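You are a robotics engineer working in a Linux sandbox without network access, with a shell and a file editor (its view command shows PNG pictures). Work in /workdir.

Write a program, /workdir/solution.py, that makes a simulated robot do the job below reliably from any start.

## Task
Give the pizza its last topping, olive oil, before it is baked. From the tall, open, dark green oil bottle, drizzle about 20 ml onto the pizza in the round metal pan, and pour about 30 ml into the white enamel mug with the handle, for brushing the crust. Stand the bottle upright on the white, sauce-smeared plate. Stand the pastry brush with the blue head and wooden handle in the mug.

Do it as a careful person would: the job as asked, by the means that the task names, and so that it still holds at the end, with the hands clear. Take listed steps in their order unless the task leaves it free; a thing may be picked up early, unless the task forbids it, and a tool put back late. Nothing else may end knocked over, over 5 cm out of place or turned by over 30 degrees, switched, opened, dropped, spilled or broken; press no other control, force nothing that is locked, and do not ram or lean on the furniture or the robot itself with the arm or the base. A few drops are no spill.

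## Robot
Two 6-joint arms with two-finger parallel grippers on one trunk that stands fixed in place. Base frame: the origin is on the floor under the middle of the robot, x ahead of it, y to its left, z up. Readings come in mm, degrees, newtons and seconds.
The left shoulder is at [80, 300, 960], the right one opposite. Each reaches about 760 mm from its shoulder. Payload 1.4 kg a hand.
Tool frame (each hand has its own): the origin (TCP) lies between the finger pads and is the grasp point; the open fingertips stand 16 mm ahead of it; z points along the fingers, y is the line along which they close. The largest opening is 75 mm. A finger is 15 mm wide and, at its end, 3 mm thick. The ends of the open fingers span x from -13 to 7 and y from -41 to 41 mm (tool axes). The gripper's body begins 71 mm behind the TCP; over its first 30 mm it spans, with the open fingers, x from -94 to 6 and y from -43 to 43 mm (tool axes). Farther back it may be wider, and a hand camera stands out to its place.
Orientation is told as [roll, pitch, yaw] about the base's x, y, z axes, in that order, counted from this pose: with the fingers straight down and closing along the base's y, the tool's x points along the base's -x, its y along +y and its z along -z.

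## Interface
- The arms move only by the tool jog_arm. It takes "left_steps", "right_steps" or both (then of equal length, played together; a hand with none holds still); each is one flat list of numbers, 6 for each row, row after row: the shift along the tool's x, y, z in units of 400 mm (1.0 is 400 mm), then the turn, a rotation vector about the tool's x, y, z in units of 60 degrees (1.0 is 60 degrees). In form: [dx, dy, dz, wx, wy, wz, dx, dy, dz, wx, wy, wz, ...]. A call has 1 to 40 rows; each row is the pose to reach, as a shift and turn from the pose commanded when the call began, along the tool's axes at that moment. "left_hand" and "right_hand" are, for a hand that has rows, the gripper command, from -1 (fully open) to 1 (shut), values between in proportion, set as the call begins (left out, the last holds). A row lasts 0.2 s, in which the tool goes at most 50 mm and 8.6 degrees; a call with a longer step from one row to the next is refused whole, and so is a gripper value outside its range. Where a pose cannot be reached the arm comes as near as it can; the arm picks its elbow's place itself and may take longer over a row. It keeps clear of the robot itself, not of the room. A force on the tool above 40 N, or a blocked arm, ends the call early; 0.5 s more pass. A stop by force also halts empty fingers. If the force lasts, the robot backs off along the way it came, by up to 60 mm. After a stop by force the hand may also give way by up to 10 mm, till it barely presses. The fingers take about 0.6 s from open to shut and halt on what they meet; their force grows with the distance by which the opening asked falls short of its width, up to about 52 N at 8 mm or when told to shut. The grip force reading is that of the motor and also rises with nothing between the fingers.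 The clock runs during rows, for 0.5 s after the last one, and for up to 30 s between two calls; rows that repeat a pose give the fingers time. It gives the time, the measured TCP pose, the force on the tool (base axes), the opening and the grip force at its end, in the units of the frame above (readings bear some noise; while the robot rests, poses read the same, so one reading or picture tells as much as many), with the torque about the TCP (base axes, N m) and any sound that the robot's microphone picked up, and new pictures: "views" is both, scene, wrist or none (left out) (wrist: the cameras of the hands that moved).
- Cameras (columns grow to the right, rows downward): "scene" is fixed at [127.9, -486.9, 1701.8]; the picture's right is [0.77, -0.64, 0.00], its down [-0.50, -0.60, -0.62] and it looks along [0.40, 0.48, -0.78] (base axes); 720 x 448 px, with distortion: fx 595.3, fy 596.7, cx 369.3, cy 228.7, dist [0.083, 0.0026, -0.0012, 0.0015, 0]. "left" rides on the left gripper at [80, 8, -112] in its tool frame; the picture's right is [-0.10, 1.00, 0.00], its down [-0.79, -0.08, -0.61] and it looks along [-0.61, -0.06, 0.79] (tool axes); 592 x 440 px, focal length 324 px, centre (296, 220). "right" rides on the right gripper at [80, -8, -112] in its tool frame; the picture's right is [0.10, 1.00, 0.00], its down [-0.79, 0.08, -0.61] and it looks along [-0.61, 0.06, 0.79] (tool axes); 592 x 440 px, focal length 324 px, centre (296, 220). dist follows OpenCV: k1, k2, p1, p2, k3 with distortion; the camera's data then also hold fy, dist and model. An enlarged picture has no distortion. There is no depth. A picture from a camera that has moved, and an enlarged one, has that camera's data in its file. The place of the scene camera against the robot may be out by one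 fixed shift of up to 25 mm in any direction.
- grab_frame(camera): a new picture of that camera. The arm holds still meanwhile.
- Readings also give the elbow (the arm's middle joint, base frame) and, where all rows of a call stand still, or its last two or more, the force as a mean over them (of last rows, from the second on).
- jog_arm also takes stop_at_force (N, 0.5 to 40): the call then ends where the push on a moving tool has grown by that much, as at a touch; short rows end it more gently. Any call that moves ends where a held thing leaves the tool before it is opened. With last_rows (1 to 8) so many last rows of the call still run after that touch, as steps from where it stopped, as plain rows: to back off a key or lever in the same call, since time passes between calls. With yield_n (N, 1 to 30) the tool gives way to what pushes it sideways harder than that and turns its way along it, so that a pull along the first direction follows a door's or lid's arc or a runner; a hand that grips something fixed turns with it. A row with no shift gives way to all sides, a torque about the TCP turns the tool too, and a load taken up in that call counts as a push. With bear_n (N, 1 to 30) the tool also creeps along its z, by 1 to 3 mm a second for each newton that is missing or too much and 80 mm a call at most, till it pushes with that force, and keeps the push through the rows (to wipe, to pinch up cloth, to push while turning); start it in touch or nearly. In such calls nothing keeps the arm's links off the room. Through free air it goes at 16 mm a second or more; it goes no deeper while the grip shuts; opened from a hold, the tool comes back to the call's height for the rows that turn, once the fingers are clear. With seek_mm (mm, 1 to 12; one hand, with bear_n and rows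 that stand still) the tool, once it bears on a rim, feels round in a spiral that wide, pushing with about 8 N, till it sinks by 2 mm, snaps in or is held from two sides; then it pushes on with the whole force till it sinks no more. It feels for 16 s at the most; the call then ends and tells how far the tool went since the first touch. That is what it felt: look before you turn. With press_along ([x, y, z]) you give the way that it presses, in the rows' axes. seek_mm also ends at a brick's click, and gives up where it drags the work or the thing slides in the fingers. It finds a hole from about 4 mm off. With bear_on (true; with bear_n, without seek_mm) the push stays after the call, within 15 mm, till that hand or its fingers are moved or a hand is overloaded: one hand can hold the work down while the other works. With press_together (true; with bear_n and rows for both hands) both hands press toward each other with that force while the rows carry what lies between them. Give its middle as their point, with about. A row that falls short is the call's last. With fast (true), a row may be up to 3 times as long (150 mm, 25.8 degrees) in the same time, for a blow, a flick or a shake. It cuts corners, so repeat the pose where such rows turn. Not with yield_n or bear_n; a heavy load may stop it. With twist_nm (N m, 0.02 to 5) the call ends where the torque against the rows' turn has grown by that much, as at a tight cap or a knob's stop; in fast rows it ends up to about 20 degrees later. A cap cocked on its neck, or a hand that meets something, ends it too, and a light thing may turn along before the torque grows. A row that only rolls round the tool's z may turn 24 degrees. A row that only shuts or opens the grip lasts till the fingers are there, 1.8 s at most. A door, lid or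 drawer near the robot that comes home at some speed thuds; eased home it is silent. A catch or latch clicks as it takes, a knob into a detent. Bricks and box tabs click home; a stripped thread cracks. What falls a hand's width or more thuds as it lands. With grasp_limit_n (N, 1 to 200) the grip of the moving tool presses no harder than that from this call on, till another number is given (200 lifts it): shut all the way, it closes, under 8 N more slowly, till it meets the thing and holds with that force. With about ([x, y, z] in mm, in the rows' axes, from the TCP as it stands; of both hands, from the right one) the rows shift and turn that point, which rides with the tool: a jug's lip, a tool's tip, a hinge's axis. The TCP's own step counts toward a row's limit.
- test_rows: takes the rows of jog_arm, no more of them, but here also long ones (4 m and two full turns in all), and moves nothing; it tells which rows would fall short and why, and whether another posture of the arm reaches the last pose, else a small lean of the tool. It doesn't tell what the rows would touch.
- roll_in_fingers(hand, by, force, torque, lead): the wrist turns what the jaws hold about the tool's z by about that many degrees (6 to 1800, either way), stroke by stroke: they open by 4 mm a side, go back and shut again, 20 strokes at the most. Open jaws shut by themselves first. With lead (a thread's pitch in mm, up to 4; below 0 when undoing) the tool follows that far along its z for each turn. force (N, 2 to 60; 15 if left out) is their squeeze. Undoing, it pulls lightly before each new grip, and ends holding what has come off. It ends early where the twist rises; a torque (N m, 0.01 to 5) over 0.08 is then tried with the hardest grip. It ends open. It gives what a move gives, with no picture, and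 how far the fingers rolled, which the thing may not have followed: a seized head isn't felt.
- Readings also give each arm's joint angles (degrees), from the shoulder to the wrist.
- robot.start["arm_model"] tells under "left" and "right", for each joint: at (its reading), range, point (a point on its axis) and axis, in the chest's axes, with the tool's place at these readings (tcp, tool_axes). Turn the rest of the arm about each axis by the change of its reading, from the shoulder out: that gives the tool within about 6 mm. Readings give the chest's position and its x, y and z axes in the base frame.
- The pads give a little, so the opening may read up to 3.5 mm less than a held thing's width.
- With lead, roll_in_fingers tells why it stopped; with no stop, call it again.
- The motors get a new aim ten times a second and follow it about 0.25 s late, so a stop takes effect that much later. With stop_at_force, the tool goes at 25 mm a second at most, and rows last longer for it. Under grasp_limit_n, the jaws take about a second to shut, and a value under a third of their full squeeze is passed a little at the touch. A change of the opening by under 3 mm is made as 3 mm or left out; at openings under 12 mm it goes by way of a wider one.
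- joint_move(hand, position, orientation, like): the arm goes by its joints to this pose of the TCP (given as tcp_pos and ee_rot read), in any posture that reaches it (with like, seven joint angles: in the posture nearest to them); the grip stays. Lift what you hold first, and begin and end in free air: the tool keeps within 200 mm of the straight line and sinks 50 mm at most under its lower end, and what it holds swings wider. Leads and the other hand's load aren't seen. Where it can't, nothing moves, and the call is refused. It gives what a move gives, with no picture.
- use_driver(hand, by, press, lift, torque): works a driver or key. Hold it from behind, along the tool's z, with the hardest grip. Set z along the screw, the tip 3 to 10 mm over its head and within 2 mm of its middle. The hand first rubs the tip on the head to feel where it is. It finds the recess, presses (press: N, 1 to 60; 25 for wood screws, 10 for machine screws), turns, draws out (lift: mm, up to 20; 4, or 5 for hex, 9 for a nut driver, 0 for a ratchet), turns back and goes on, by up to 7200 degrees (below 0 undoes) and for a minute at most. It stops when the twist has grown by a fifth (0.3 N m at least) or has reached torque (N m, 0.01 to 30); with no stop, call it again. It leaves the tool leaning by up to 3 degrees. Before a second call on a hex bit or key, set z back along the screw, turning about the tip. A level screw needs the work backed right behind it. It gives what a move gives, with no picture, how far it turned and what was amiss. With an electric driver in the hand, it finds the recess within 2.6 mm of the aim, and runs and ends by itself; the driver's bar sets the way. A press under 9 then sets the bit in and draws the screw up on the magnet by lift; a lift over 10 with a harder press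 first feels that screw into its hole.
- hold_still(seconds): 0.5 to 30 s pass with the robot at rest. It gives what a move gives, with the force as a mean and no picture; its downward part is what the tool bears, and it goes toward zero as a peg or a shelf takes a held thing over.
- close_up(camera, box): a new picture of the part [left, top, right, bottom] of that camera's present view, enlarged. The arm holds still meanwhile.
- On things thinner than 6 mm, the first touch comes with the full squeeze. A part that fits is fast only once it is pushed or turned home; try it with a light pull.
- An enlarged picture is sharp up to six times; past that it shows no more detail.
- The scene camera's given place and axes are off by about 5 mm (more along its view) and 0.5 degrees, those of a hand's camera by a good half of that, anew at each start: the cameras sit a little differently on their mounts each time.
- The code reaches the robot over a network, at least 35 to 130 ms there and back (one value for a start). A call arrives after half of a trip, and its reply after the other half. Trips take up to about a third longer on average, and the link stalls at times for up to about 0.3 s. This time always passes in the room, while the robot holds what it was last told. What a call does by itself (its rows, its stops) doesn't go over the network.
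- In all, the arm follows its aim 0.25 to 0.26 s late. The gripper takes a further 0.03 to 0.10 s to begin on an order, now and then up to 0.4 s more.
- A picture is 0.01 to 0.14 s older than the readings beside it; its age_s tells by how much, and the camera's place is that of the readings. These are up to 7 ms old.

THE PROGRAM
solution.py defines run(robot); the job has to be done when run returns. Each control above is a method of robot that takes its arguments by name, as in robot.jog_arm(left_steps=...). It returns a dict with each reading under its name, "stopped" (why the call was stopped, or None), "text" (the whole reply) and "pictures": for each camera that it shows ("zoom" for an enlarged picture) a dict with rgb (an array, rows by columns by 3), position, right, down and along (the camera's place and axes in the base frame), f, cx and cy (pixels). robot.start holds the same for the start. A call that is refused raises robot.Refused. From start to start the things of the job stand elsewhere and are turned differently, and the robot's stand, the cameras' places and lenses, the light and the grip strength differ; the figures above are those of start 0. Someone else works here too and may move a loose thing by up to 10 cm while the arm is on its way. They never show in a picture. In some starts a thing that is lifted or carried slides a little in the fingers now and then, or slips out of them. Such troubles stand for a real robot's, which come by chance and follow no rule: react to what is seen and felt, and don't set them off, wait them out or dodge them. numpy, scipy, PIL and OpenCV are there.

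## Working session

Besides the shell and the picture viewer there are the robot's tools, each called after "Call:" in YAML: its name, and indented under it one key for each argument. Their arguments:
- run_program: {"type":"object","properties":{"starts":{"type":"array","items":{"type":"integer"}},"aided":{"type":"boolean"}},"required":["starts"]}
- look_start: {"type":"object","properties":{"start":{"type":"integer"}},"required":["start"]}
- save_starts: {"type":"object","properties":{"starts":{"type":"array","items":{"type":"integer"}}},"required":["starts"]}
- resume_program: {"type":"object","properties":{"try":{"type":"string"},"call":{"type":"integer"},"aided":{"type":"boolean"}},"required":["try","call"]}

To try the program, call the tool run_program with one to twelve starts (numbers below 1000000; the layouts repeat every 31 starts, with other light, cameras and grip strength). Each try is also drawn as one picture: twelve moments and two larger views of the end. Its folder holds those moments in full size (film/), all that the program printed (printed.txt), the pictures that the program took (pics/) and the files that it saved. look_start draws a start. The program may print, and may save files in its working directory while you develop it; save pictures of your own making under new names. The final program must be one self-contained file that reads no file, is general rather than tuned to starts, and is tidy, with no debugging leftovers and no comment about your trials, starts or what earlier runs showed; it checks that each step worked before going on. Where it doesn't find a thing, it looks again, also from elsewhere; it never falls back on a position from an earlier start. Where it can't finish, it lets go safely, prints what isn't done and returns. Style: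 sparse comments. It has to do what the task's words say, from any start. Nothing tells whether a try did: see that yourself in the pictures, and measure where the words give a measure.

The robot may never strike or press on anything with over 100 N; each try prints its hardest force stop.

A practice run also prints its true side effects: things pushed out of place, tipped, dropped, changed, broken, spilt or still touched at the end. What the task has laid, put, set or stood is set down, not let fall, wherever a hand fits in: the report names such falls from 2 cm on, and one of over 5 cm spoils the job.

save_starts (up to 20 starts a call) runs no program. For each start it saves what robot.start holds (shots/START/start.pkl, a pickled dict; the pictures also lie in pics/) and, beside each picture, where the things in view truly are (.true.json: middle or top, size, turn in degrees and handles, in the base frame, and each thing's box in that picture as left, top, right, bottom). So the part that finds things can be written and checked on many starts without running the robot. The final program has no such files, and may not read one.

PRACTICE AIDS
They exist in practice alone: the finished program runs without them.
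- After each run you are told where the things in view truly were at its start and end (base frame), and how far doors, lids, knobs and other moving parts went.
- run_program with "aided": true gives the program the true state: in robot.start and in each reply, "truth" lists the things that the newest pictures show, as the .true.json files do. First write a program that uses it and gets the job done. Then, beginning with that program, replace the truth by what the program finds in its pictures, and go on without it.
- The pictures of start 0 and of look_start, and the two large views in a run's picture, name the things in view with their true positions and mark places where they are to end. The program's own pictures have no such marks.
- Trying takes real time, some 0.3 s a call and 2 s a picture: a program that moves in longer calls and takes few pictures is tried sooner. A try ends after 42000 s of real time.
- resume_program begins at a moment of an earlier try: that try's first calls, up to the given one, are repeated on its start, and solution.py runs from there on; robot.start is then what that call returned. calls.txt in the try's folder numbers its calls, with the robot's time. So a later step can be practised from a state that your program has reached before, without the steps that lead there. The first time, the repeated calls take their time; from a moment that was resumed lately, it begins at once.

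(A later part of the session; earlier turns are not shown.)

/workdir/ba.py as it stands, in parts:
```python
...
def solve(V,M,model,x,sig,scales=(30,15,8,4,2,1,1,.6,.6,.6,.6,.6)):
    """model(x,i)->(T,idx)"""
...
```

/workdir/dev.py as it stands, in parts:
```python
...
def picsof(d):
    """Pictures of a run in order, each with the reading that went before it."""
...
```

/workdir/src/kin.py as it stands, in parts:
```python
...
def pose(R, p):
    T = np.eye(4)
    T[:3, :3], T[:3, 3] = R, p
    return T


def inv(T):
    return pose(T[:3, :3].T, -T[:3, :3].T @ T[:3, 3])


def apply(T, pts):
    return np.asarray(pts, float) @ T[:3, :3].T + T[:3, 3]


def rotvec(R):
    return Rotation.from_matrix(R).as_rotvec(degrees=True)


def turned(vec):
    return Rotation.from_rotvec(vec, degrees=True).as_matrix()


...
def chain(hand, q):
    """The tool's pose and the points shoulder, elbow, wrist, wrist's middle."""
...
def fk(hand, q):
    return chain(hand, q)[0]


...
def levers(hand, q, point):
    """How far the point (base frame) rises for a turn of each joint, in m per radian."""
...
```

View /workdir/start0/pics/000_scene.png

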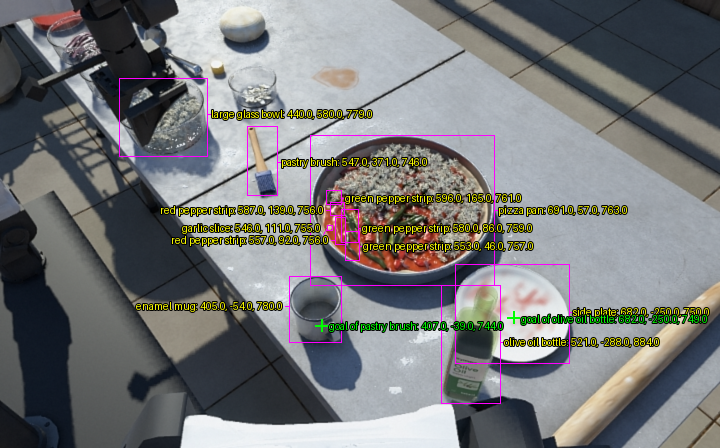

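```bash
cd /workdir; cat src/x3.py; cat t8.py; cat t9.py; cat mont.py mm.py lst.py; python lst.py | head -50; ls v | head -80
```

```text
def run(robot):
    robot=Log(robot)
    try: go(robot)
    finally: robot.save()
def go(robot):
    L,R=XArm(robot,'left'),XArm(robot,'right')
    b=tr(robot); c=np.array([*b['centre'][:2],740.])
    B=pose(rz(37),c); G=pose(ry(12)@FLANGE,[0,0,112])
    L.joints(L.view([450,200,930],[630,10,850]))
    R.joints(pose(np.eye(3),[0,0,120])@B@pose(np.eye(3),[-110,0,0])@G)
    for d in (-110,-70,-40):
        R.line(B@pose(np.eye(3),[d,0,0])@G)
    R.line(B@G,mm=10); R.grip(1)
    K=np.array([80,80,80,14,14,14.])
    def cmd(Bp,w=8.3):
        q,m=ik('right',Bp@G)
        if m<0: print('ik',q,m)
        return fk('right',q+np.degrees(w*levers('right',q,apply(Bp,[0,0,105]))/K))
    def state(tag,Bp):
        M=R.T()@inv(G); t=tr(robot)
        print(tag,'t',robot.last['clock'],'dq',R.q()-ik('right',Bp@G)[0],'tilt %.2f'%math.degrees(math.acos(M[2,2])),'lip',apply(M,[0,0,288]),'true',t['centre'],t['tilt'],'mid',apply(M,[0,0,144]))
    Bu=pose(np.eye(3),[0,0,60])@B
    R.line(cmd(Bu),mm=10); state('up',Bu)
    def pour(th,lip=(630,20,895)):
        Rb=rz(100)@ry(th)@rz(-75); t=min(th,80); t0=rz(100)@ry(t)@[0,0,176]; t1=rz(100)@ry(80)@[0,0,176]
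        tcp=np.array(lip)-t1+[0,0,(80-t)*1.2]
        return pose(Rb,tcp+t0-Rb@[0,0,288]) if th>=80 else pose(Rb,tcp-Rb@[0,0,112])
    R.line(cmd(pour(0)),mm=15); state('0',pour(0))
    R.rows([cmd(pour(t)) for t in range(3,70,3)],views='wrist'); state('69',pour(69))
    robot.grab_frame(camera='left')
    for th in (74,78,80,82,83,84,85,86,87,88,89,90,90,90,90,90):
        R.line(cmd(pour(th)),deg=1); state(th,pour(th)); L.zoom([635,-10,860],2.2)
    R.rows([cmd(pour(t)) for t in range(85,60,-3)]); L.zoom([635,-10,860],2.2)
    R.rows([cmd(pour(t)) for t in range(60,-1,-3)]); state('0',pour(0)); robot.grab_frame(camera='left')
    L.joints(L.view([480,150,1050],[640,20,760])); L.zoom([650,30,760],2)
from ba import *
from scipy.optimize import minimize
np.set_printoptions(precision=2)
def samp(img,uv):
    sh=uv.shape[:-1]; u=uv.reshape(-1,1,2).astype(np.float32)
    o=[cv2.remap(img,u[i:i+30000],None,cv2.INTER_LINEAR,borderValue=0) for i in range(0,len(u),30000)]
    return np.concatenate(o).reshape(sh+img.shape[2:])
def pr(T,X):
    c=apply(inv(T),X); return c[:,:2]/np.maximum(c[:,2:],1)*324.4+[295.5,219.5]
def prep(f):
    p=loadpic(f); g=np.log(p['rgb'].astype(np.float32).mean(2)+15); h,w=g.shape
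    mask=fingers(h,w,p['f'],p['cx'],p['cy']).astype(np.float32); mask[:3]=0;mask[:,:3]=0;mask[:,-3:]=0
    gs=cv2.GaussianBlur(g,(0,0),1.0); gx=cv2.Sobel(gs,-1,1,0)/8; gy=cv2.Sobel(gs,-1,0,1)/8
    mag=np.hypot(gx,gy)+1e-6; a=mag/(mag+0.03)
    return cv2.GaussianBlur(g,(0,0),.6),mask,np.dstack([cv2.GaussianBlur(a*(gx*gx-gy*gy)/mag**2,(0,0),1.5)*mask,cv2.GaussianBlur(a*2*gx*gy/mag**2,(0,0),1.5)*mask])
def nrm(T,c,n=100):
    X=circ(c,c[3],c[2],n); u=pr(T,X); t=np.roll(u,-1,0)-np.roll(u,1,0); t/=np.linalg.norm(t,axis=1,keepdims=True)+1e-9
    n=np.c_[t[:,1],-t[:,0]]; return u,n*np.sign(((u-u.mean(0))*n).sum())
for st in (0,1,19):
    V,M=pickle.load(open(f'v/ba{st}.pkl','rb')); x,Ts=pickle.load(open(f'v/sol{st}.pkl','rb')); th=truth(st)
    P=[prep(v['file']) for v in V]; E=[]
    for kind,(c0,z,r) in enumerate(((th['pizza pan']['centre'][:2],784,178),(th['side plate']['centre'][:2],759,98),(mugc(th['enamel mug']),818,41))):
        def score(c):
            s=0
            for T,(g,m,CS) in zip(Ts,P):
                u,n=nrm(T,c,50); v=samp(CS,u); s+=(v[:,0]*(n[:,0]**2-n[:,1]**2)+v[:,1]*2*n[:,0]*n[:,1]).sum()
            return -s
        best=min((score([c0[0]+a,c0[1]+b,z+d,r]),a,b,d) for a in range(-30,31,6) for b in range(-42,43,6) for d in (-7,0,7))
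        c=minimize(score,[c0[0]+best[1],c0[1]+best[2],z+best[3],r],method='Powell',options=dict(xtol=.02,ftol=1e-4)).x
        for rng in (5,3):
            obs=[]
            for i,(T,(g,m,CS)) in enumerate(zip(Ts,P)):
                u,n=nrm(T,c); d=np.arange(-rng-2,rng+2.01,.25); Q=samp(g,u[:,None]+n[:,None]*d[None,:,None])
                ridge=Q[:,8:-8]-(Q[:,:-16]+Q[:,16:])/2; R=[ridge,Q[:,5:-11]-Q[:,11:-5],-ridge][kind]
                k=R.argmax(1); ok=(R.max(1)>.08)&(samp(m,u)>.99)&(k>0)&(k<R.shape[1]-1)
                if ok.sum()>10: obs.append((i,kind,np.flatnonzero(ok),(u+n*d[8:-8][k][:,None])[ok],n[ok]))
            f=lambda c:np.concatenate([((pr(Ts[i],circ(c,c[3],c[2],100)[k])-t)*n).sum(1) for i,_,k,t,n in obs])
            o=least_squares(f,c,loss='cauchy',f_scale=.5); c=o.x
        print(st,kind,'in BA frame',c-[*c0,z,0],'n',len(o.fun),'med',np.median(abs(o.fun)).round(2)); E+=obs
    pickle.dump(E,open(f'v/edges{st}.pkl','wb'))
from ba import *
np.set_printoptions(precision=2)
def pr(T,X):
    c=apply(inv(T),X); return c[:,:2]/np.maximum(c[:,2:],1)*324.4+[295.5,219.5]
out=[]
for st in (0,1,19):
    V,M=pickle.load(open(f'v/ba{st}.pkl','rb')); x,Ts=pickle.load(open(f'v/sol{st}.pkl','rb')); th=truth(st); E=pickle.load(open(f'v/edges{st}.pkl','rb'))
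    C=np.array([[*th['pizza pan']['centre'][:2],784,180],[*th['side plate']['centre'][:2],759,99.5],[*mugc(th['enamel mug']),818,42]],float); C0=C.copy(); n=len(V)
    T0=[T.copy() for T in Ts]
    for c in (30,15,8,4,2,1,1,.6,.6,.6,.5,.5,.5,.5):
        H=np.zeros((6*n+12,)*2); g=np.zeros(6*n+12); es=[];ee=[]
        for i,j,A,B in M:
            e,Ji,Jj=epi(A@Ts[i][:3,:3].T,B@Ts[j][:3,:3].T,Ts[j][:3,3]-Ts[i][:3,3])
            e=e*324; J=np.c_[Ji,Jj]*324; cc=min(c,1); w=1/(1+(e/cc)**2)/(cc*cc); idx=np.r_[6*i:6*i+6,6*j:6*j+6]
            H[np.ix_(idx,idx)]+=J.T@(J*w[:,None]); g[idx]+=J.T@(w*e); es.append(e)
        for i,kind,k,t,nn in E:
            def f(y):
                cc=C[kind]+y[6:]; T=pose(turned(np.degrees(y[:3]))@Ts[i][:3,:3],Ts[i][:3,3]+y[3:6])
                return ((pr(T,circ(cc,cc[3],cc[2],100)[k])-t)*nn).sum(1)
            e=f(np.zeros(10)); J=np.array([(f(np.eye(10)[a]*1e-5)-e)/1e-5 for a in range(10)]).T
            w=1/(1+(e/c)**2)/(c*c)*.5; idx=np.r_[6*i:6*i+6,6*n+4*kind:6*n+4*kind+4]
            H[np.ix_(idx,idx)]+=J.T@(J*w[:,None]); g[idx]+=J.T@(w*e); ee.append(e)
        sig=np.r_[np.tile([.05]*3+[30]*3,n),np.tile([.3,.3,1,2],3)]
        cur=np.r_[np.concatenate([np.r_[np.radians(rotvec(T[:3,:3]@U[:3,:3].T)),T[:3,3]-U[:3,3]] for T,U in zip(Ts,T0)]),(C-C0).ravel()]
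        A=H+np.diag(1/sig**2); d=-np.linalg.solve(A,g+cur/sig**2)
        Ts=[pose(turned(np.degrees(d[6*i:6*i+3]))@T[:3,:3],T[:3,3]+d[6*i+3:6*i+6]) for i,T in enumerate(Ts)]; C+=d[6*n:].reshape(3,4)
    sd=np.sqrt(np.diag(np.linalg.inv(A)))[:6*n].reshape(n,6)
    print(st,np.median(abs(np.concatenate(es))).round(2),np.median(abs(np.concatenate(ee))).round(2),(C-C0)[:,:3].ravel(),C[:,3])
    for v,T,s in zip(V,Ts,sd):
        if s[3:].max()<2: out.append(dict(st=st,hand=v['hand'],q=v['q'],X=v['X'],T=T,sd=s,file=v['file']))
pickle.dump(out,open('v/free.pkl','wb'))
np.set_printoptions(precision=1)
for st,h in ((0,'left'),(1,'right')):
  for f in out:
    if f['st']==st and f['hand']==h:
        Mq=fk(h,f['q']); T=f['T']@inv(f['X'])
        print(f['q'],'dp',T[:3,3]-Mq[:3,3],'rt',rotvec(Mq[:3,:3].T@T[:3,:3]),'dq',ik(h,T)[0]-f['q'],f['sd'][3:].max().round(1))
  print()
import cv2,numpy as np,pickle,sys
def mont(ims,cols,scale=1.0):
    ims=[cv2.resize(i,None,fx=scale,fy=scale,interpolation=cv2.INTER_AREA) if scale!=1 else i for i in ims]
    h=max(i.shape[0] for i in ims);w=max(i.shape[1] for i in ims)
    rows=(len(ims)+cols-1)//cols
    out=np.zeros((rows*h,cols*w,3),np.uint8)
    for k,i in enumerate(ims):
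        if i.ndim==2: i=cv2.cvtColor(i,cv2.COLOR_GRAY2BGR)
        r,c=divmod(k,cols); out[r*h:r*h+i.shape[0],c*w:c*w+i.shape[1]]=i
    return out
if __name__=='__main__':
    cam=sys.argv[1]; ids=[int(a) for a in sys.argv[3:]]
    ims=[]
    for i in ids:
        s=pickle.load(open(f'shots/{i}/start.pkl','rb'))
        im=np.ascontiguousarray(s['pictures'][cam]['rgb'][:,:,::-1])
        cv2.putText(im,str(i),(5,25),0,0.8,(0,255,255),2)
        ims.append(im)
    cv2.imwrite(sys.argv[2],mont(ims,3 if len(ims)>4 else 2))
import sys,cv2,glob,os
from mont import mont
# usage: mm.py out cols scale files...
out,cols,sc=sys.argv[1],int(sys.argv[2]),float(sys.argv[3])
ims=[]
for f in sys.argv[4:]:
    im=cv2.imread(f)
    if sc!=1: im=cv2.resize(im,None,fx=sc,fy=sc,interpolation=cv2.INTER_AREA if sc<1 else cv2.INTER_CUBIC)
    cv2.putText(im,os.path.basename(f)[:-4],(5,18),0,0.55,(0,255,255),1);ims.append(im)
cv2.imwrite(out,mont(ims,cols))
import json,pickle,sys,os
import numpy as np
np.set_printoptions(precision=2,suppress=True)
for i in sorted(int(d) for d in os.listdir('shots')):
    th={}
    for c in ('left','right','scene'):
        for t in json.load(open(f'shots/{i}/pics/000_{c}.true.json'))['things']:
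            th[t['name']]=t
    s=pickle.load(open(f'shots/{i}/start.pkl','rb'))
    def f(n):
        t=th.get(n)
        if not t: return n[:5]+' --'
        return f"{[int(v) for v in t['centre']]}{[int(v) for v in t['size']]} y{t['yaw']:.0f}"
    print(i,'B',f('olive oil bottle'),'| P',f('pizza pan'),'| M',f('enamel mug'),'| Pl',f('side plate'),'| Br',f('pastry brush'), '| cam',s['pictures']['scene']['position'], s['left_tcp_pos'], s['right_tcp_pos'], s['chest position'])
0 B [521, -288, 884][62, 62, 288] y-53 | P [691, 57, 763][362, 362, 46] y90 | M [405, -54, 780][118, 86, 80] y-98 | Pl [682, -250, 750][200, 197, 20] y-179 | Br [547, 371, 746][206, 36, 11] y-113 | cam [ 127.9 -486.9 1701.8] [304.6, 301.6, 1030.6] [250.6, -472.2, 1029.9] [-0.2, 0.0, 959.9]
1 B [457, -52, 884][62, 62, 288] y106 | P [741, 107, 763][362, 362, 46] y90 | M [470, 81, 780][118, 86, 80] y-162 | Pl [710, -215, 750][200, 197, 20] y98 | Br [607, 471, 746][206, 36, 11] y161 | cam [1283.8  189.  1580.1] [316.6, 232.8, 1030.9] [399.0, -302.6, 884.7] [0.1, 0.1, 960.0]
2 B [477, -150, 884][62, 62, 288] y15 | P [691, 107, 763][362, 362, 46] y90 | M [432, 17, 780][118, 86, 80] y80 | Pl [808, -238, 750][200, 197, 20] y-99 | Br [509, 426, 746][206, 36, 11] y60 | cam [ 142.1  692.9 1580.5] [253.7, 101.9, 1031.1] [270.2, -452.8, 1028.5] [-0.0, -0.1, 960.1]
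3 B [436, -146, 884][62, 62, 288] y-81 | P [691, 57, 763][362, 362, 46] y90 | M [406, 132, 780][118, 86, 80] y-35 | Pl [678, -279, 750][200, 197, 20] y176 | Br [642, 408, 746][206, 36, 11] y-8 | cam [  11.1 -773.7 1124.3] [278.6, 182.1, 1031.2] [277.4, -442.2, 1028.3] [0.0, 0.1, 960.1]
4 B [435, -247, 884][62, 62, 288] y-53 | P [691, 57, 763][362, 362, 46] y90 | M [387, -24, 780][118, 86, 80] y146 | Pl [654, -317, 750][200, 197, 20] y-4 | Br [566, 395, 746][206, 36, 11] y150 | cam [ -69.2 -691.6 1291.2] [305.4, 299.9, 1028.9] [252.0, -472.1, 1028.0] [-0.2, 0.0, 960.0]
5 B [448, -247, 884][62, 62, 288] y-178 | P [741, 7, 763][362, 362, 46] y90 | M [420, 82, 780][118, 86, 80] y92 | Pl [733, -322, 750][200, 197, 20] y-24 | Br [591, 334, 746][206, 36, 11] y-132 | cam [1123.9 -311.6 1713. ] [242.8, 121.7, 1032.1] [257.4, -468.2, 1028.5] [0.0, -0.0, 960.0]
6 B [521, -189, 884][62, 62, 288] y-41 | P [691, 57, 763][362, 362, 46] y90 | M [383, -51, 780][118, 86, 80] y178 | Pl [683, -321, 750][200, 197, 20] y0 | Br [612, 368, 746][206, 36, 11] y179 | cam [ 410.1 -776.6 1525.3] [255.3, 99.0, 1030.3] [253.3, -475.5, 1028.8] [0.0, 0.1, 960.0]
7 B [482, -229, 884][62, 62, 288] y107 | P [691, 57, 763][362, 362, 46] y90 | M [380, 41, 780][118, 86, 80] y117 | Pl [648, -264, 750][200, 197, 20] y-177 | Br [630, 351, 746][206, 36, 11] y164 | cam [1216.2 -299.7 1468.5] [296.0, 157.2, 1030.4] [261.4, -463.4, 1028.7] [-0.0, -0.0, 959.9]
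8 B [476, -310, 884][62, 62, 288] y-122 | P [741, 57, 763][362, 362, 46] y90 | M [424, 147, 780][118, 86, 80] y-176 | Pl [835, -283, 750][200, 197, 20] y59 | Br [527, 341, 746][206, 36, 11] y-154 | cam [-130.1  627.1 1910.5] [296.3, 153.7, 1030.4] [266.4, -456.3, 1028.6] [-0.1, 0.0, 960.0]
9 B [385, -208, 884][62, 62, 288] y157 | P [641, 57, 763][362, 362, 46] y90 | M [375, 62, 780][118, 86, 80] y-17 | Pl [613, -258, 750][200, 197, 20] y-95 | Br [541, 353, 746][206, 36, 11] y170 | cam [ 858.7  579.6 1559.9] [257.2, 94.7, 1030.5] [496.0, -301.0, 872.8] [-0.1, 0.0, 960.2]
10 B [435, -207, 884][62, 62, 288] y-127 | P [641, 107, 763][362, 362, 46] y90 | M [377, 12, 780][118, 86, 80] y170 | Pl [638, -228, 750][200, 197, 20] y-147 | Br [558, 400, 746][206, 36, 11] y119 | cam [ 372.5  901.2 1907.7] [250.0, 109.5, 1031.0] [268.1, -455.7, 1030.4] [0.0, 0.0, 959.9]
11 B [531, -195, 884][62, 62, 288] y-7 | P [691, 107, 763][362, 362, 46] y90 | M [378, -3, 780][118, 86, 80] y-164 | Pl [703, -254, 750][200, 197, 20] y-1 | Br [552, 435, 746][206, 36, 11] y-154 | cam [1296.   118.1 1485.2] [295.6, 155.1, 1030.6] [267.3, -457.4, 1029.4] [0.0, 0.1, 959.9]
12 B [419, -288, 884][62, 62, 288] y57 | P [691, 57, 763][362, 362, 46] y90 | M [386, -79, 780][118, 86, 80] y16 | Pl [751, -273, 750][200, 197, 20] y120 | Br [452, 310, 746][206, 36, 11] y-84 | cam [1144.   381.2 1584.4] [306.1, 302.2, 1030.0] [238.6, -483.9, 1031.0] [-0.1, -0.0, 960.1]
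13 B [525, -235, 884][62, 62, 288] y-158 | P [741, 57, 763][362, 362, 46] y90 | M [472, -121, 780][118, 86, 80] y-88 | Pl [803, -296, 750][200, 197, 20] y-159 | Br [532, 318, 746][206, 36, 11] y17 | cam [ 529.   710.9 1610. ] [302.9, 301.0, 1030.3] [324.6, -224.8, 1030.2] [0.1, 0.2, 960.0]
14 B [510, -302, 884][62, 62, 288] y117 | P [691, 57, 763][362, 362, 46] y90 | M [397, -76, 780][118, 86, 80] y-78 | Pl [718, -299, 750][200, 197, 20] y-94 | Br [600, 333, 746][206, 36, 11] y30 | cam [1147.3  115.  1632.1] [253.2, 106.0, 1031.1] [246.7, -482.9, 1030.2] [-0.0, -0.1, 959.9]
15 B [406, -229, 884][62, 62, 288] y76 | P [641, 107, 763][362, 362, 46] y90 | M [351, 134, 780][118, 86, 80] y-108 | Pl [698, -234, 750][200, 197, 20] y-124 | Br [549, 409, 746][206, 36, 11] y99 | cam [ 376.9  835.1 1638.3] [246.9, 118.6, 1030.7] [497.6, -298.6, 873.9] [0.0, -0.1, 960.0]
16 B [484, -151, 884][62, 62, 288] y12 | P [741, 57, 763][362, 362, 46] y90 | M [453, 97, 780][118, 86, 80] y127 | Pl [728, -279, 750][200, 197, 20] y-113 | Br [675, 380, 746][206, 36, 11] y-164 | cam [ 498.8  736.6 1590.1] [250.2, 103.1, 1030.1] [397.0, -298.4, 884.7] [-0.2, -0.1, 960.2]
17 B [523, -250, 884][62, 62, 288] y84 | P [691, 57, 763][362, 362, 46] y90 | M [402, -27, 780][118, 86, 80] y55 | Pl [741, -276, 750][200, 197, 20] y-149 | Br [621, 338, 746][206, 36, 11] y-149 | cam [ 748.2  624.3 1641.2] [305.5, 300.7, 1032.1] [248.7, -474.2, 1031.6] [-0.1, -0.0, 960.0]
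18 B [410, -369, 884][62, 62, 288] y-145 | P [691, 7, 763][362, 362, 46] y90 | M [398, -27, 780][118, 86, 80] y24 | Pl [766, -354, 750][200, 197, 20] y164 | Br [556, 324, 746][206, 36, 11] y90 | cam [ 566.9  576.4 1804.1] [305.9, 300.3, 1030.3] [241.1, -491.4, 1029.0] [0.0, -0.1, 960.0]
19 B [489, -184, 884][62, 62, 288] y-11 | P [691, 57, 763][362, 362, 46] y90 | M [380, 61, 780][118, 86, 80] y-119 | Pl [663, -269, 750][200, 197, 20] y103 | Br [602, 355, 746][206, 36, 11] y-165 | cam [ 898.9 -607.9 1549.1] [290.8, 165.8, 1031.4] [264.6, -453.9, 1031.4] [-0.0, -0.1, 960.0]
20 B [402, -282, 884][62, 62, 288] y74 | P [691, 57, 763][362, 362, 46] y90 | M [403, 117, 780][118, 86, 80] y16 | Pl [686, -261, 750][200, 197, 20] y0 | Br [487, 338, 746][206, 36, 11] y28 | cam [ 819.   921.9 1738.8] [251.7, 103.3, 1031.3] [265.1, -456.0, 1029.0] [-0.0, -0.2, 960.0]
21 B [428, -235, 884][62, 62, 288] y146 | P [691, 57, 763][362, 362, 46] y90 | M [381, 115, 780][118, 86, 80] y14 | Pl [760, -271, 750][200, 197, 20] y-170 | Br [456, 339, 746][206, 36, 11] y-43 | cam [1236.5 -387.9 1491.4] [291.2, 159.9, 1031.4] [267.8, -454.9, 1028.8] [-0.0, 0.0, 959.9]
22 B [474, -363, 884][62, 62, 288] y19 | P [641, 7, 763][362, 362, 46] y90 | M [361, -48, 780][118, 86, 80] y164 | Pl [683, -324, 750][200, 197, 20] y-67 | Br [396, 299, 746][206, 36, 11] y107 | cam [1301.3  155.3 1463.7] [305.8, 300.4, 1033.1] [234.9, -492.8, 1032.5] [-0.0, -0.1, 959.9]
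23 B [446, -203, 884][62, 62, 288] y-104 | P [741, 107, 763][362, 362, 46] y90 | M [451, 114, 780][118, 86, 80] y-166 | Pl [807, -221, 750][200, 197, 20] y-171 | Br [492, 381, 746][206, 36, 11] y166 | cam [ -78.1 1152.7 1330.1] [283.9, 176.8, 1030.9] [399.0, -299.3, 885.7] [-0.1, -0.1, 960.0]
24 B [308, -178, 884][62, 62, 288] y102 | P [641, 107, 763][362, 362, 46] y90 | M [338, 185, 780][118, 86, 80] y63 | Pl [553, -238, 750][200, 197, 20] y161 | Br [505, 421, 746][206, 36, 11] y78 | cam [1010.2  105.9 1734.1] [277.9, 183.2, 1031.9] [397.7, -303.1, 884.4] [-0.0, 0.0, 960.0]
25 B [396, -160, 884][62, 62, 288] y159 | P [691, 107, 763][362, 362, 46] y90 | M [448, 81, 780][118, 86, 80] y85 | Pl [698, -244, 750][200, 197, 20] y113 | Br [550, 418, 746][206, 36, 11] y170 | cam [1393.3 -689.4 1620.3] [290.9, 165.3, 1031.7] [274.8, -446.6, 1028.8] [-0.1, -0.1, 960.0]
26 B [507, 62, 884][62, 62, 288] y116 | P [449, 458, 763][362, 362, 46] y135 | M [382, 118, 780][118, 86, 80] y-62 | Pl [727, 245, 750][200, 197, 20] y64 | Br [258, 585, 746][206, 36, 11] y-129 | cam [ 405.7 1032.9 1497.8] [237.3, 366.3, 1030.4] [398.3, -302.5, 885.0] [0.0, -0.1, 960.0]
27 B [539, -331, 884][62, 62, 288] y-16 | P [641, 7, 763][362, 362, 46] y90 | M [345, -31, 780][118, 86, 80] y-148 | Pl [750, -348, 750][200, 197, 20] y-22 | Br [640, 267, 746][206, 36, 11] y19 | cam [1293.7  229.7 1477.6] [306.2, 302.5, 1030.8] [239.5, -488.2, 1029.9] [-0.2, -0.2, 960.1]
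28 B [456, -36, 884][62, 62, 288] y-2 | P [691, 107, 763][362, 362, 46] y90 | M [388, 128, 780][118, 86, 80] y5 | Pl [740, -238, 750][200, 197, 20] y61 | Br [542, 383, 746][206, 36, 11] y172 | cam [ 767.8  792.9 1535. ] [279.2, 184.0, 1031.3] [397.6, -300.8, 884.6] [0.1, 0.1, 960.2]
29 B [365, -254, 884][62, 62, 288] y-7 | P [641, 57, 763][362, 362, 46] y90 | M [360, -64, 780][118, 86, 80] y70 | Pl [698, -265, 750][200, 197, 20] y13 | Br [481, 371, 746][206, 36, 11] y103 | cam [ 612.7 -688.3 1639.3] [305.8, 300.6, 1031.5] [247.6, -476.1, 1030.7] [-0.1, -0.1, 960.1]
30 B [479, -221, 884][62, 62, 288] y-8 | P [741, 57, 763][362, 362, 46] y90 | M [448, 40, 780][118, 86, 80] y-162 | Pl [776, -297, 750][200, 197, 20] y-76 | Br [566, 359, 746][206, 36, 11] y-40 | cam [ 635.4 -622.4 1725.3] [256.4, 95.7, 1029.5] [306.6, -297.6, 884.4] [0.1, -0.1, 960.0]
31 B [521, -288, 884][62, 62, 288] y-53 | P [691, 57, 763][362, 362, 46] y90 | M [405, -54, 780][118, 86, 80] y-98 | Pl [682, -250, 750][200, 197, 20] y-179 | Br [547, 371, 746][206, 36, 11] y-113 | cam [ 328.9 -696.8 1606.4] [249.4, 107.9, 1031.8] [251.0, -472.5, 1029.9] [0.3, -0.0, 960.0]
32 B [457, -52, 884][62, 62, 288] y106 | P [741, 107, 763][362, 362, 46] y90 | M [470, 81, 780][118, 86, 80] y-162 | Pl [710, -215, 750][200, 197, 20] y98 | Br [607, 471, 746][206, 36, 11] y161 | cam [1160.9  269.1 1684. ] [281.4, 175.8, 1031.3] [260.7, -89.3, 1029.7] [-0.1, 0.0, 960.1]
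33 B [477, -150, 884][62, 62, 288] y15 | P [691, 107, 763][362, 362, 46] y90 | M [432, 17, 780][118, 86, 80] y80 | Pl [808, -238, 750][200, 197, 20] y-99 | Br [509, 426, 746][206, 36, 11] y60 | cam [1396.   400.3 1450.2] [249.4, 108.9, 1031.3] [397.4, -303.3, 884.5] [-0.1, -0.0, 959.9]
34 B [436, -146, 884][62, 62, 288] y-81 | P [691, 57, 763][362, 362, 46] y90 | M [406, 132, 780][118, 86, 80] y-35 | Pl [678, -279, 750][200, 197, 20] y176 | Br [642, 408, 746][206, 36, 11] y-8 | cam [ -47.9 -708.7 1205.3] [280.0, 180.1, 1031.2] [397.2, -297.8, 884.5] [-0.0, 0.1, 960.0]
35 B [435, -247, 884][62, 62, 288] y-53 | P [691, 57, 763][362, 362, 46] y90 | M [387, -24, 780][118, 86, 80] y146 | Pl [654, -317, 750][200, 197, 20] y-4 | Br [566, 395, 746][206, 36, 11] y150 | cam [  327.4 -1281.7  1190.6] [251.1, 108.6, 1031.2] [254.0, -475.5, 1029.5] [-0.1, 0.1, 960.1]
36 B [448, -247, 884][62, 62, 288] y-178 | P [741, 7, 763][362, 362, 46] y90 | M [419, 82, 780][118, 86, 80] y92 | Pl [733, -322, 750][200, 197, 20] y-24 | Br [591, 334, 746][206, 36, 11] y-132 | cam [1027.   672.4 1484.5] [303.5, 302.8, 1029.7] [261.4, -473.2, 1028.5] [0.0, -0.1, 960.0]
37 B [521, -189, 884][62, 62, 288] y-41 | P [691, 57, 763][362, 362, 46] y90 | M [383, -50, 780][118, 86, 80] y178 | Pl [683, -321, 750][200, 197, 20] y0 | Br [612, 368, 746][206, 36, 11] y179 | cam [  46.8 -446.8 1656.8] [254.1, 99.2, 1030.7] [251.6, -472.1, 1029.6] [0.1, -0.1, 960.0]
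38 B [482, -229, 884][62, 62, 288] y107 | P [691, 57, 763][362, 362, 46] y90 | M [380, 41, 780][118, 86, 80] y117 | Pl [648, -264, 750][200, 197, 20] y-177 | Br [630, 351, 746][206, 36, 11] y164 | cam [1143.7 -206.9 1577.9] [397.2, 300.4, 885.8] [308.1, -297.8, 884.7] [0.0, -0.1, 960.0]
39 B [476, -310, 884][62, 62, 288] y-122 | P [741, 57, 763][362, 362, 46] y90 | M [424, 147, 780][118, 86, 80] y-176 | Pl [835, -283, 750][200, 197, 20] y59 | Br [527, 341, 746][206, 36, 11] y-154 | cam [ 226.5  628.4 2044.3] [250.1, 107.8, 1031.9] [336.3, -524.7, 885.6] [0.0, 0.1, 959.8]
a.png
ba0.pkl
ba1.pkl
ba19.pkl
edges0.pkl
edges1.pkl
edges19.pkl
fits.pkl
free.pkl
m0.png
m1.png
m2.png
m3.png
sol0.pkl
sol1.pkl
sol19.pkl
```

```bash
cd /workdir; cat src/x2.py; cat > t11.py <<'E'
from ba import *
np.set_printoptions(precision=2)
F=pickle.load(open('v/free.pkl','rb'))
def grav(h,q):
    T,(s,e,w,m)=chain(h,q)
    t=levers(h,q,apply(T,[-44,0,-120]))*0.9*9.8
    t[:4]+=levers(h,q,(w+m)/2)[:4]*.4*9.8
    t[:3]+=levers(h,q,e+.6*(w-e))[:3]*1.1*9.8
    t[:2]+=levers(h,q,(e+s)/2)[:2]*1.4*9.8
    return -t
FL=np.array([0,.03,.03,.5,.5,.5])
for s13,sb in ((.5,[10,4,3]),(1,[10,10,10]),(.3,[10,3,2])):
  print(s13,sb)
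  for st in (0,1,19):
    V,M=pickle.load(open(f'v/ba{st}.pkl','rb')); n=len(V)
    for v in V: v['g']=grav(v['hand'],v['q'])
    def model(x,i):
        v=V[i]; o=15*(v['hand']=='right'); k=30+6*i
        T=pose(np.eye(3),x[o+12:o+15])@fk(v['hand'],v['q']+x[o:o+6]+x[k:k+6]+FL*v['g'])@v['X']@pose(turned(x[o+6:o+9]),x[o+9:o+12])
        return T,list(range(o,o+15))+list(range(k,k+6))
    one=np.r_[[s13]*3,[3]*3,[.3]*3,[2.5]*3,sb]
    sig=np.r_[one,one,[.15]*(6*n)]
    x,Ts,e,A=solve(V,M,model,np.zeros(len(sig)),sig)
    byf={f['file']:f for f in F}
    # error of table points as seen through the calibrated poses
    errs=[];ang=[];pos=[]
    for v,T in zip(V,Ts):
        if v['file'] in byf:
            D=T@inv(byf[v['file']]['T']); errs.append(apply(D,[550,0,760])-[550,0,760]); ang.append(rotvec(D[:3,:3])); pos.append(T[:3,3]-byf[v['file']]['T'][:3,3])
    print(st,'e',round(e,3),'shift',np.median(errs,0),'ang',np.median(ang,0),'pos',np.median(pos,0),np.std(pos,0),'\n L',x[:15],'\n R',x[15:30])
E
time python t11.py
```

```text
def run(robot):
    robot=Log(robot)
    try: go(robot)
    finally: robot.save()
def go(robot):
    th={t['name']:t for t in robot.start['truth']}
    g=lambda n:th[n]['centre'][:2]
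    cyl=np.array([[*g('olive oil bottle'),45,1035],[*g('enamel mug'),65,822],[*g('pizza pan'),185,788]])
    pan=np.array(th['pizza pan']['centre'])
    rng=np.random.default_rng(int(cyl.sum()))
    A={h:XArm(robot,h) for h in SIDE}
    for h,a in A.items():
        a.line(pose(ry(-25)@a.cmd[:3,:3],[*a.cmd[:2,3],1100]))
        a.joints(fk(h,[-35,0,80,60,90,0]))
    robot.close_up(camera='scene',box=[0,0,720,448])
    for h,a in A.items():
        s=SIDE[h]; other=balls(*[(k,b.q()) for k,b in A.items() if k!=h][0])
        ok=lambda q:clear(h,q,cyl,815,other)>22
        n=0
        for it in range(400000):
            low=n%3==2
            p=np.array([rng.uniform(330,760),-s*rng.uniform(-100,520),rng.uniform(850,1000) if n%3 else rng.uniform(1000,1200)])
            T=pose(rz(rng.uniform(-100,100))@ry(rng.uniform(15,50) if low else rng.uniform(50,110))@rx(rng.uniform(-60,60))@FLANGE,p)
            q,m=ik(h,T)
            if m<6 or abs(q[4]-90)>65: continue
            C=inv(T@a.X); c=apply(C,pan); uv=c[:2]/c[2]*324+[296,220]
            if not(c[2]>200 and 40<uv[0]<550 and (-40 if low else 20)<uv[1]<170) or not ok(q): continue
            w=route(h,ik(h,a.cmd)[0],q,ok,rng)
            if not w: continue
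            for v in w: a.joints(fk(h,v),mm=45,deg=8)
            robot.note(h=h,cmd=q,q=a.q()); robot.grab_frame(camera=h); n+=1
            if n>=21: break
        for v in route(h,ik(h,a.cmd)[0],np.array([-35,0,80,60,90,0.]),ok,rng): a.joints(fk(h,v))
0.5 [10, 4, 3]
0 e 0.189 shift [ 9.59 -6.19 -4.09] ang [ 0.29  0.27 -0.38] pos [10.79 -5.8  -3.31] [2.04 1.84 2.14] 
 L [-0.13  0.4  -0.6  -4.51 -1.52  1.07 -0.23 -0.22 -0.21  0.61  0.35 -0.25 -6.41 -1.02  2.26] 
 R [-0.3   0.12 -0.2  -0.6   0.97 -1.79 -0.03 -0.08 -0.12  0.92 -0.44  6.59  6.41  1.02 -2.26]
1 e 0.197 shift [-2.07 -7.58 -1.28] ang [ 0.18 -0.08 -0.93] pos [-0.32 -7.19 -1.92] [3.16 4.61 1.55] 
 L [ 0.37  0.07 -0.77 -2.52 -2.46  1.61  0.11 -0.08 -0.07 -0.28  1.79  6.23 -7.99  5.09 -1.36] 
 R [ 0.18  0.75 -0.64  3.48  1.57  2.21 -0.21 -0.35 -0.27  0.32 -4.09 -1.47  7.99 -5.09  1.36]
19 e 0.185 shift [-17.4    1.21  -3.94] ang [0.05 0.77 0.31] pos [-14.14  -0.41  -1.25] [1.99 2.07 1.53] 
 L [ 0.31  0.27  0.11  2.57  0.11 -2.77 -0.02  0.29  0.21  1.49 -0.3   4.3  -2.62  2.   -0.31] 
 R [ 0.24  0.5   0.27  3.65  0.79  1.16  0.09 -0.21 -0.12 -1.06  1.03  2.5   2.62 -2.    0.31]
1 [10, 10, 10]
0 e 0.19 shift [ 9.7  -8.03 -3.95] ang [ 0.29  0.26 -0.57] pos [10.88 -6.92 -3.17] [2.87 1.96 2.26] 
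 L [ 0.07  0.49 -0.73 -4.46 -1.51  1.08 -0.23 -0.22 -0.21  0.58  0.25 -0.22 -5.53 -0.94  2.63] 
 R [-0.51  0.12 -0.26 -0.55  0.96 -1.81 -0.03 -0.08 -0.12  0.9  -0.25  6.45  5.53  0.94 -2.63]
1 e 0.198 shift [-2.1  -9.51 -1.16] ang [ 0.2  -0.06 -1.19] pos [-0.84 -8.36 -1.96] [4.2  5.04 1.62] 
 L [ 0.68  0.14 -0.95 -2.4  -2.45  1.64  0.11 -0.08 -0.07 -0.32  2.03  6.07 -6.6   6.   -2.07] 
 R [-0.01  0.96 -0.89  3.58  1.55  2.27 -0.2  -0.37 -0.29  0.51 -4.36 -1.19  6.6  -6.    2.07]
19 e 0.185 shift [-17.45   0.51  -4.13] ang [0.04 0.79 0.22] pos [-13.72  -0.78  -1.4 ] [1.79 2.1  1.55] 
 L [ 0.4   0.29  0.09  2.57  0.11 -2.75 -0.02  0.29  0.21  1.47 -0.28  4.26 -2.18  2.14 -0.44] 
 R [ 0.17  0.54  0.27  3.62  0.79  1.17  0.09 -0.21 -0.12 -1.06  0.98  2.46  2.18 -2.14  0.44]
0.3 [10, 3, 2]
0 e 0.189 shift [ 9.41 -5.66 -4.27] ang [ 0.29  0.26 -0.34] pos [10.56 -5.42 -3.51] [1.86 1.76 2.01] 
 L [-0.17  0.28 -0.41 -4.59 -1.53  1.06 -0.23 -0.22 -0.21  0.65  0.4  -0.26 -6.47 -1.08  1.94] 
 R [-0.23  0.1  -0.13 -0.66  0.99 -1.77 -0.03 -0.08 -0.12  0.93 -0.65  6.74  6.47  1.08 -1.94]
1 e 0.196 shift [-2.1  -7.16 -1.37] ang [ 0.16 -0.1  -0.84] pos [-0.59 -7.09 -2.1 ] [2.96 4.27 1.46] 
 L [ 0.24 -0.02 -0.54 -2.66 -2.48  1.58  0.11 -0.08 -0.07 -0.25  1.56  6.37 -8.31  4.28 -0.81] 
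 R [ 0.17  0.55 -0.38  3.36  1.58  2.15 -0.23 -0.32 -0.24  0.17 -3.91 -1.65  8.31 -4.28  0.81]
19 e 0.185 shift [-17.29   1.4   -3.58] ang [0.05 0.75 0.32] pos [-14.19  -0.33  -1.01] [1.98 2.01 1.5 ] 
 L [ 0.27  0.23  0.11  2.58  0.12 -2.79 -0.03  0.29  0.21  1.5  -0.31  4.34 -2.72  1.81 -0.16] 
 R [ 0.24  0.45  0.24  3.69  0.79  1.15  0.08 -0.21 -0.12 -1.06  1.08  2.57  2.72 -1.81  0.16]
real	0m13.448s
user	0m17.597s
sys	0m0.285s
```

```bash
cd /workdir; ls runs/007_start0/pics runs/006_start0/pics runs/004_start1/pics | tr '\n' ' '; cd runs/007_start0/pics; fs=$(ls *.png); cd /workdir; python - <<'E'
from dev import *
P=picsof('runs/007_start0')
print([(e['file'][-13:],e['n']) for e in P])
E
```

```text
runs/004_start1/pics: 000_left.json 000_left.png 000_right.json 000_right.png 000_scene.json 000_scene.png 004_left.json 004_left.png 007_left.json 007_left.png 009_left.json 009_left.png 011_left.json 011_left.png 013_left.json 013_left.png 015_left.json 015_left.png 018_left.json 018_left.png 020_left.json 020_left.png 022_left.json 022_left.png 024_left.json 024_left.png 026_left.json 026_left.png 029_left.json 029_left.png 032_right.json 032_right.png 034_right.json 034_right.png 037_right.json 037_right.png 039_right.json 039_right.png 041_right.json 041_right.png 043_right.json 043_right.png 045_right.json 045_right.png 048_right.json 048_right.png 050_right.json 050_right.png 052_right.json 052_right.png 054_right.json 054_right.png 056_right.json 056_right.png 059_scene.json 059_scene.png  runs/006_start0/pics: 000_left.json 000_left.png 000_right.json 000_right.png 000_scene.json 000_scene.png 002_left.json 002_left.png 003_zoom.json 003_zoom.png 006_right.json 006_right.png 007_right.json 007_right.png 008_right.json 008_right.png 009_right.json 009_right.png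 010_right.json 010_right.png 012_right.json 012_right.png 012_scene.json 012_scene.png 013_zoom.json 013_zoom.png  runs/007_start0/pics: 000_left.json 000_left.png 000_right.json 000_right.png 000_scene.json 000_scene.png 013_right.json 013_right.png 015_left.json 015_left.png 017_zoom.json 017_zoom.png 019_zoom.json 019_zoom.png 021_zoom.json 021_zoom.png 024_zoom.json 024_zoom.png 026_zoom.json 026_zoom.png 028_zoom.json 028_zoom.png 030_zoom.json 030_zoom.png 032_zoom.json 032_zoom.png 034_zoom.json 034_zoom.png 037_zoom.json 037_zoom.png 039_zoom.json 039_zoom.png 041_zoom.json 041_zoom.png 043_zoom.json 043_zoom.png 045_zoom.json 045_zoom.png 048_zoom.json 048_zoom.png 050_zoom.json 050_zoom.png 052_zoom.json 052_zoom.png 055_left.json 055_left.png [('000_scene.png', 0), ('000_right.png', 0), ('/000_left.png', 0), ('013_right.png', 10), ('/015_left.png', 11), ('/017_zoom.png', 13), ('/019_zoom.png', 15), ('/021_zoom.png', 17), ('/024_zoom.png', 19), ('/026_zoom.png', 21), ('/028_zoom.png', 23), ('/030_zoom.png', 25), ('/032_zoom.png', 27), ('/034_zoom.png', 29), ('/037_zoom.png', 31), ('/039_zoom.png', 33), ('/041_zoom.png', 35), ('/043_zoom.png', 37), ('/045_zoom.png', 39), ('/048_zoom.png', 41), ('/050_zoom.png', 43), ('/052_zoom.png', 45), ('/055_left.png', 47)]
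```

```bash
cd /workdir; P=runs/007_start0/pics; Q=runs/006_start0/pics; python mm.py v/a.png 3 1 $P/013_right.png $P/037_zoom.png $P/043_zoom.png $Q/003_zoom.png $Q/008_right.png $Q/012_right.png; P=runs/004_start1/pics; python mm.py v/b.png 3 1 $P/007_left.png $P/013_left.png $P/022_left.png $P/034_right.png $P/041_right.png $P/050_right.png
```

```text
(no output)
```

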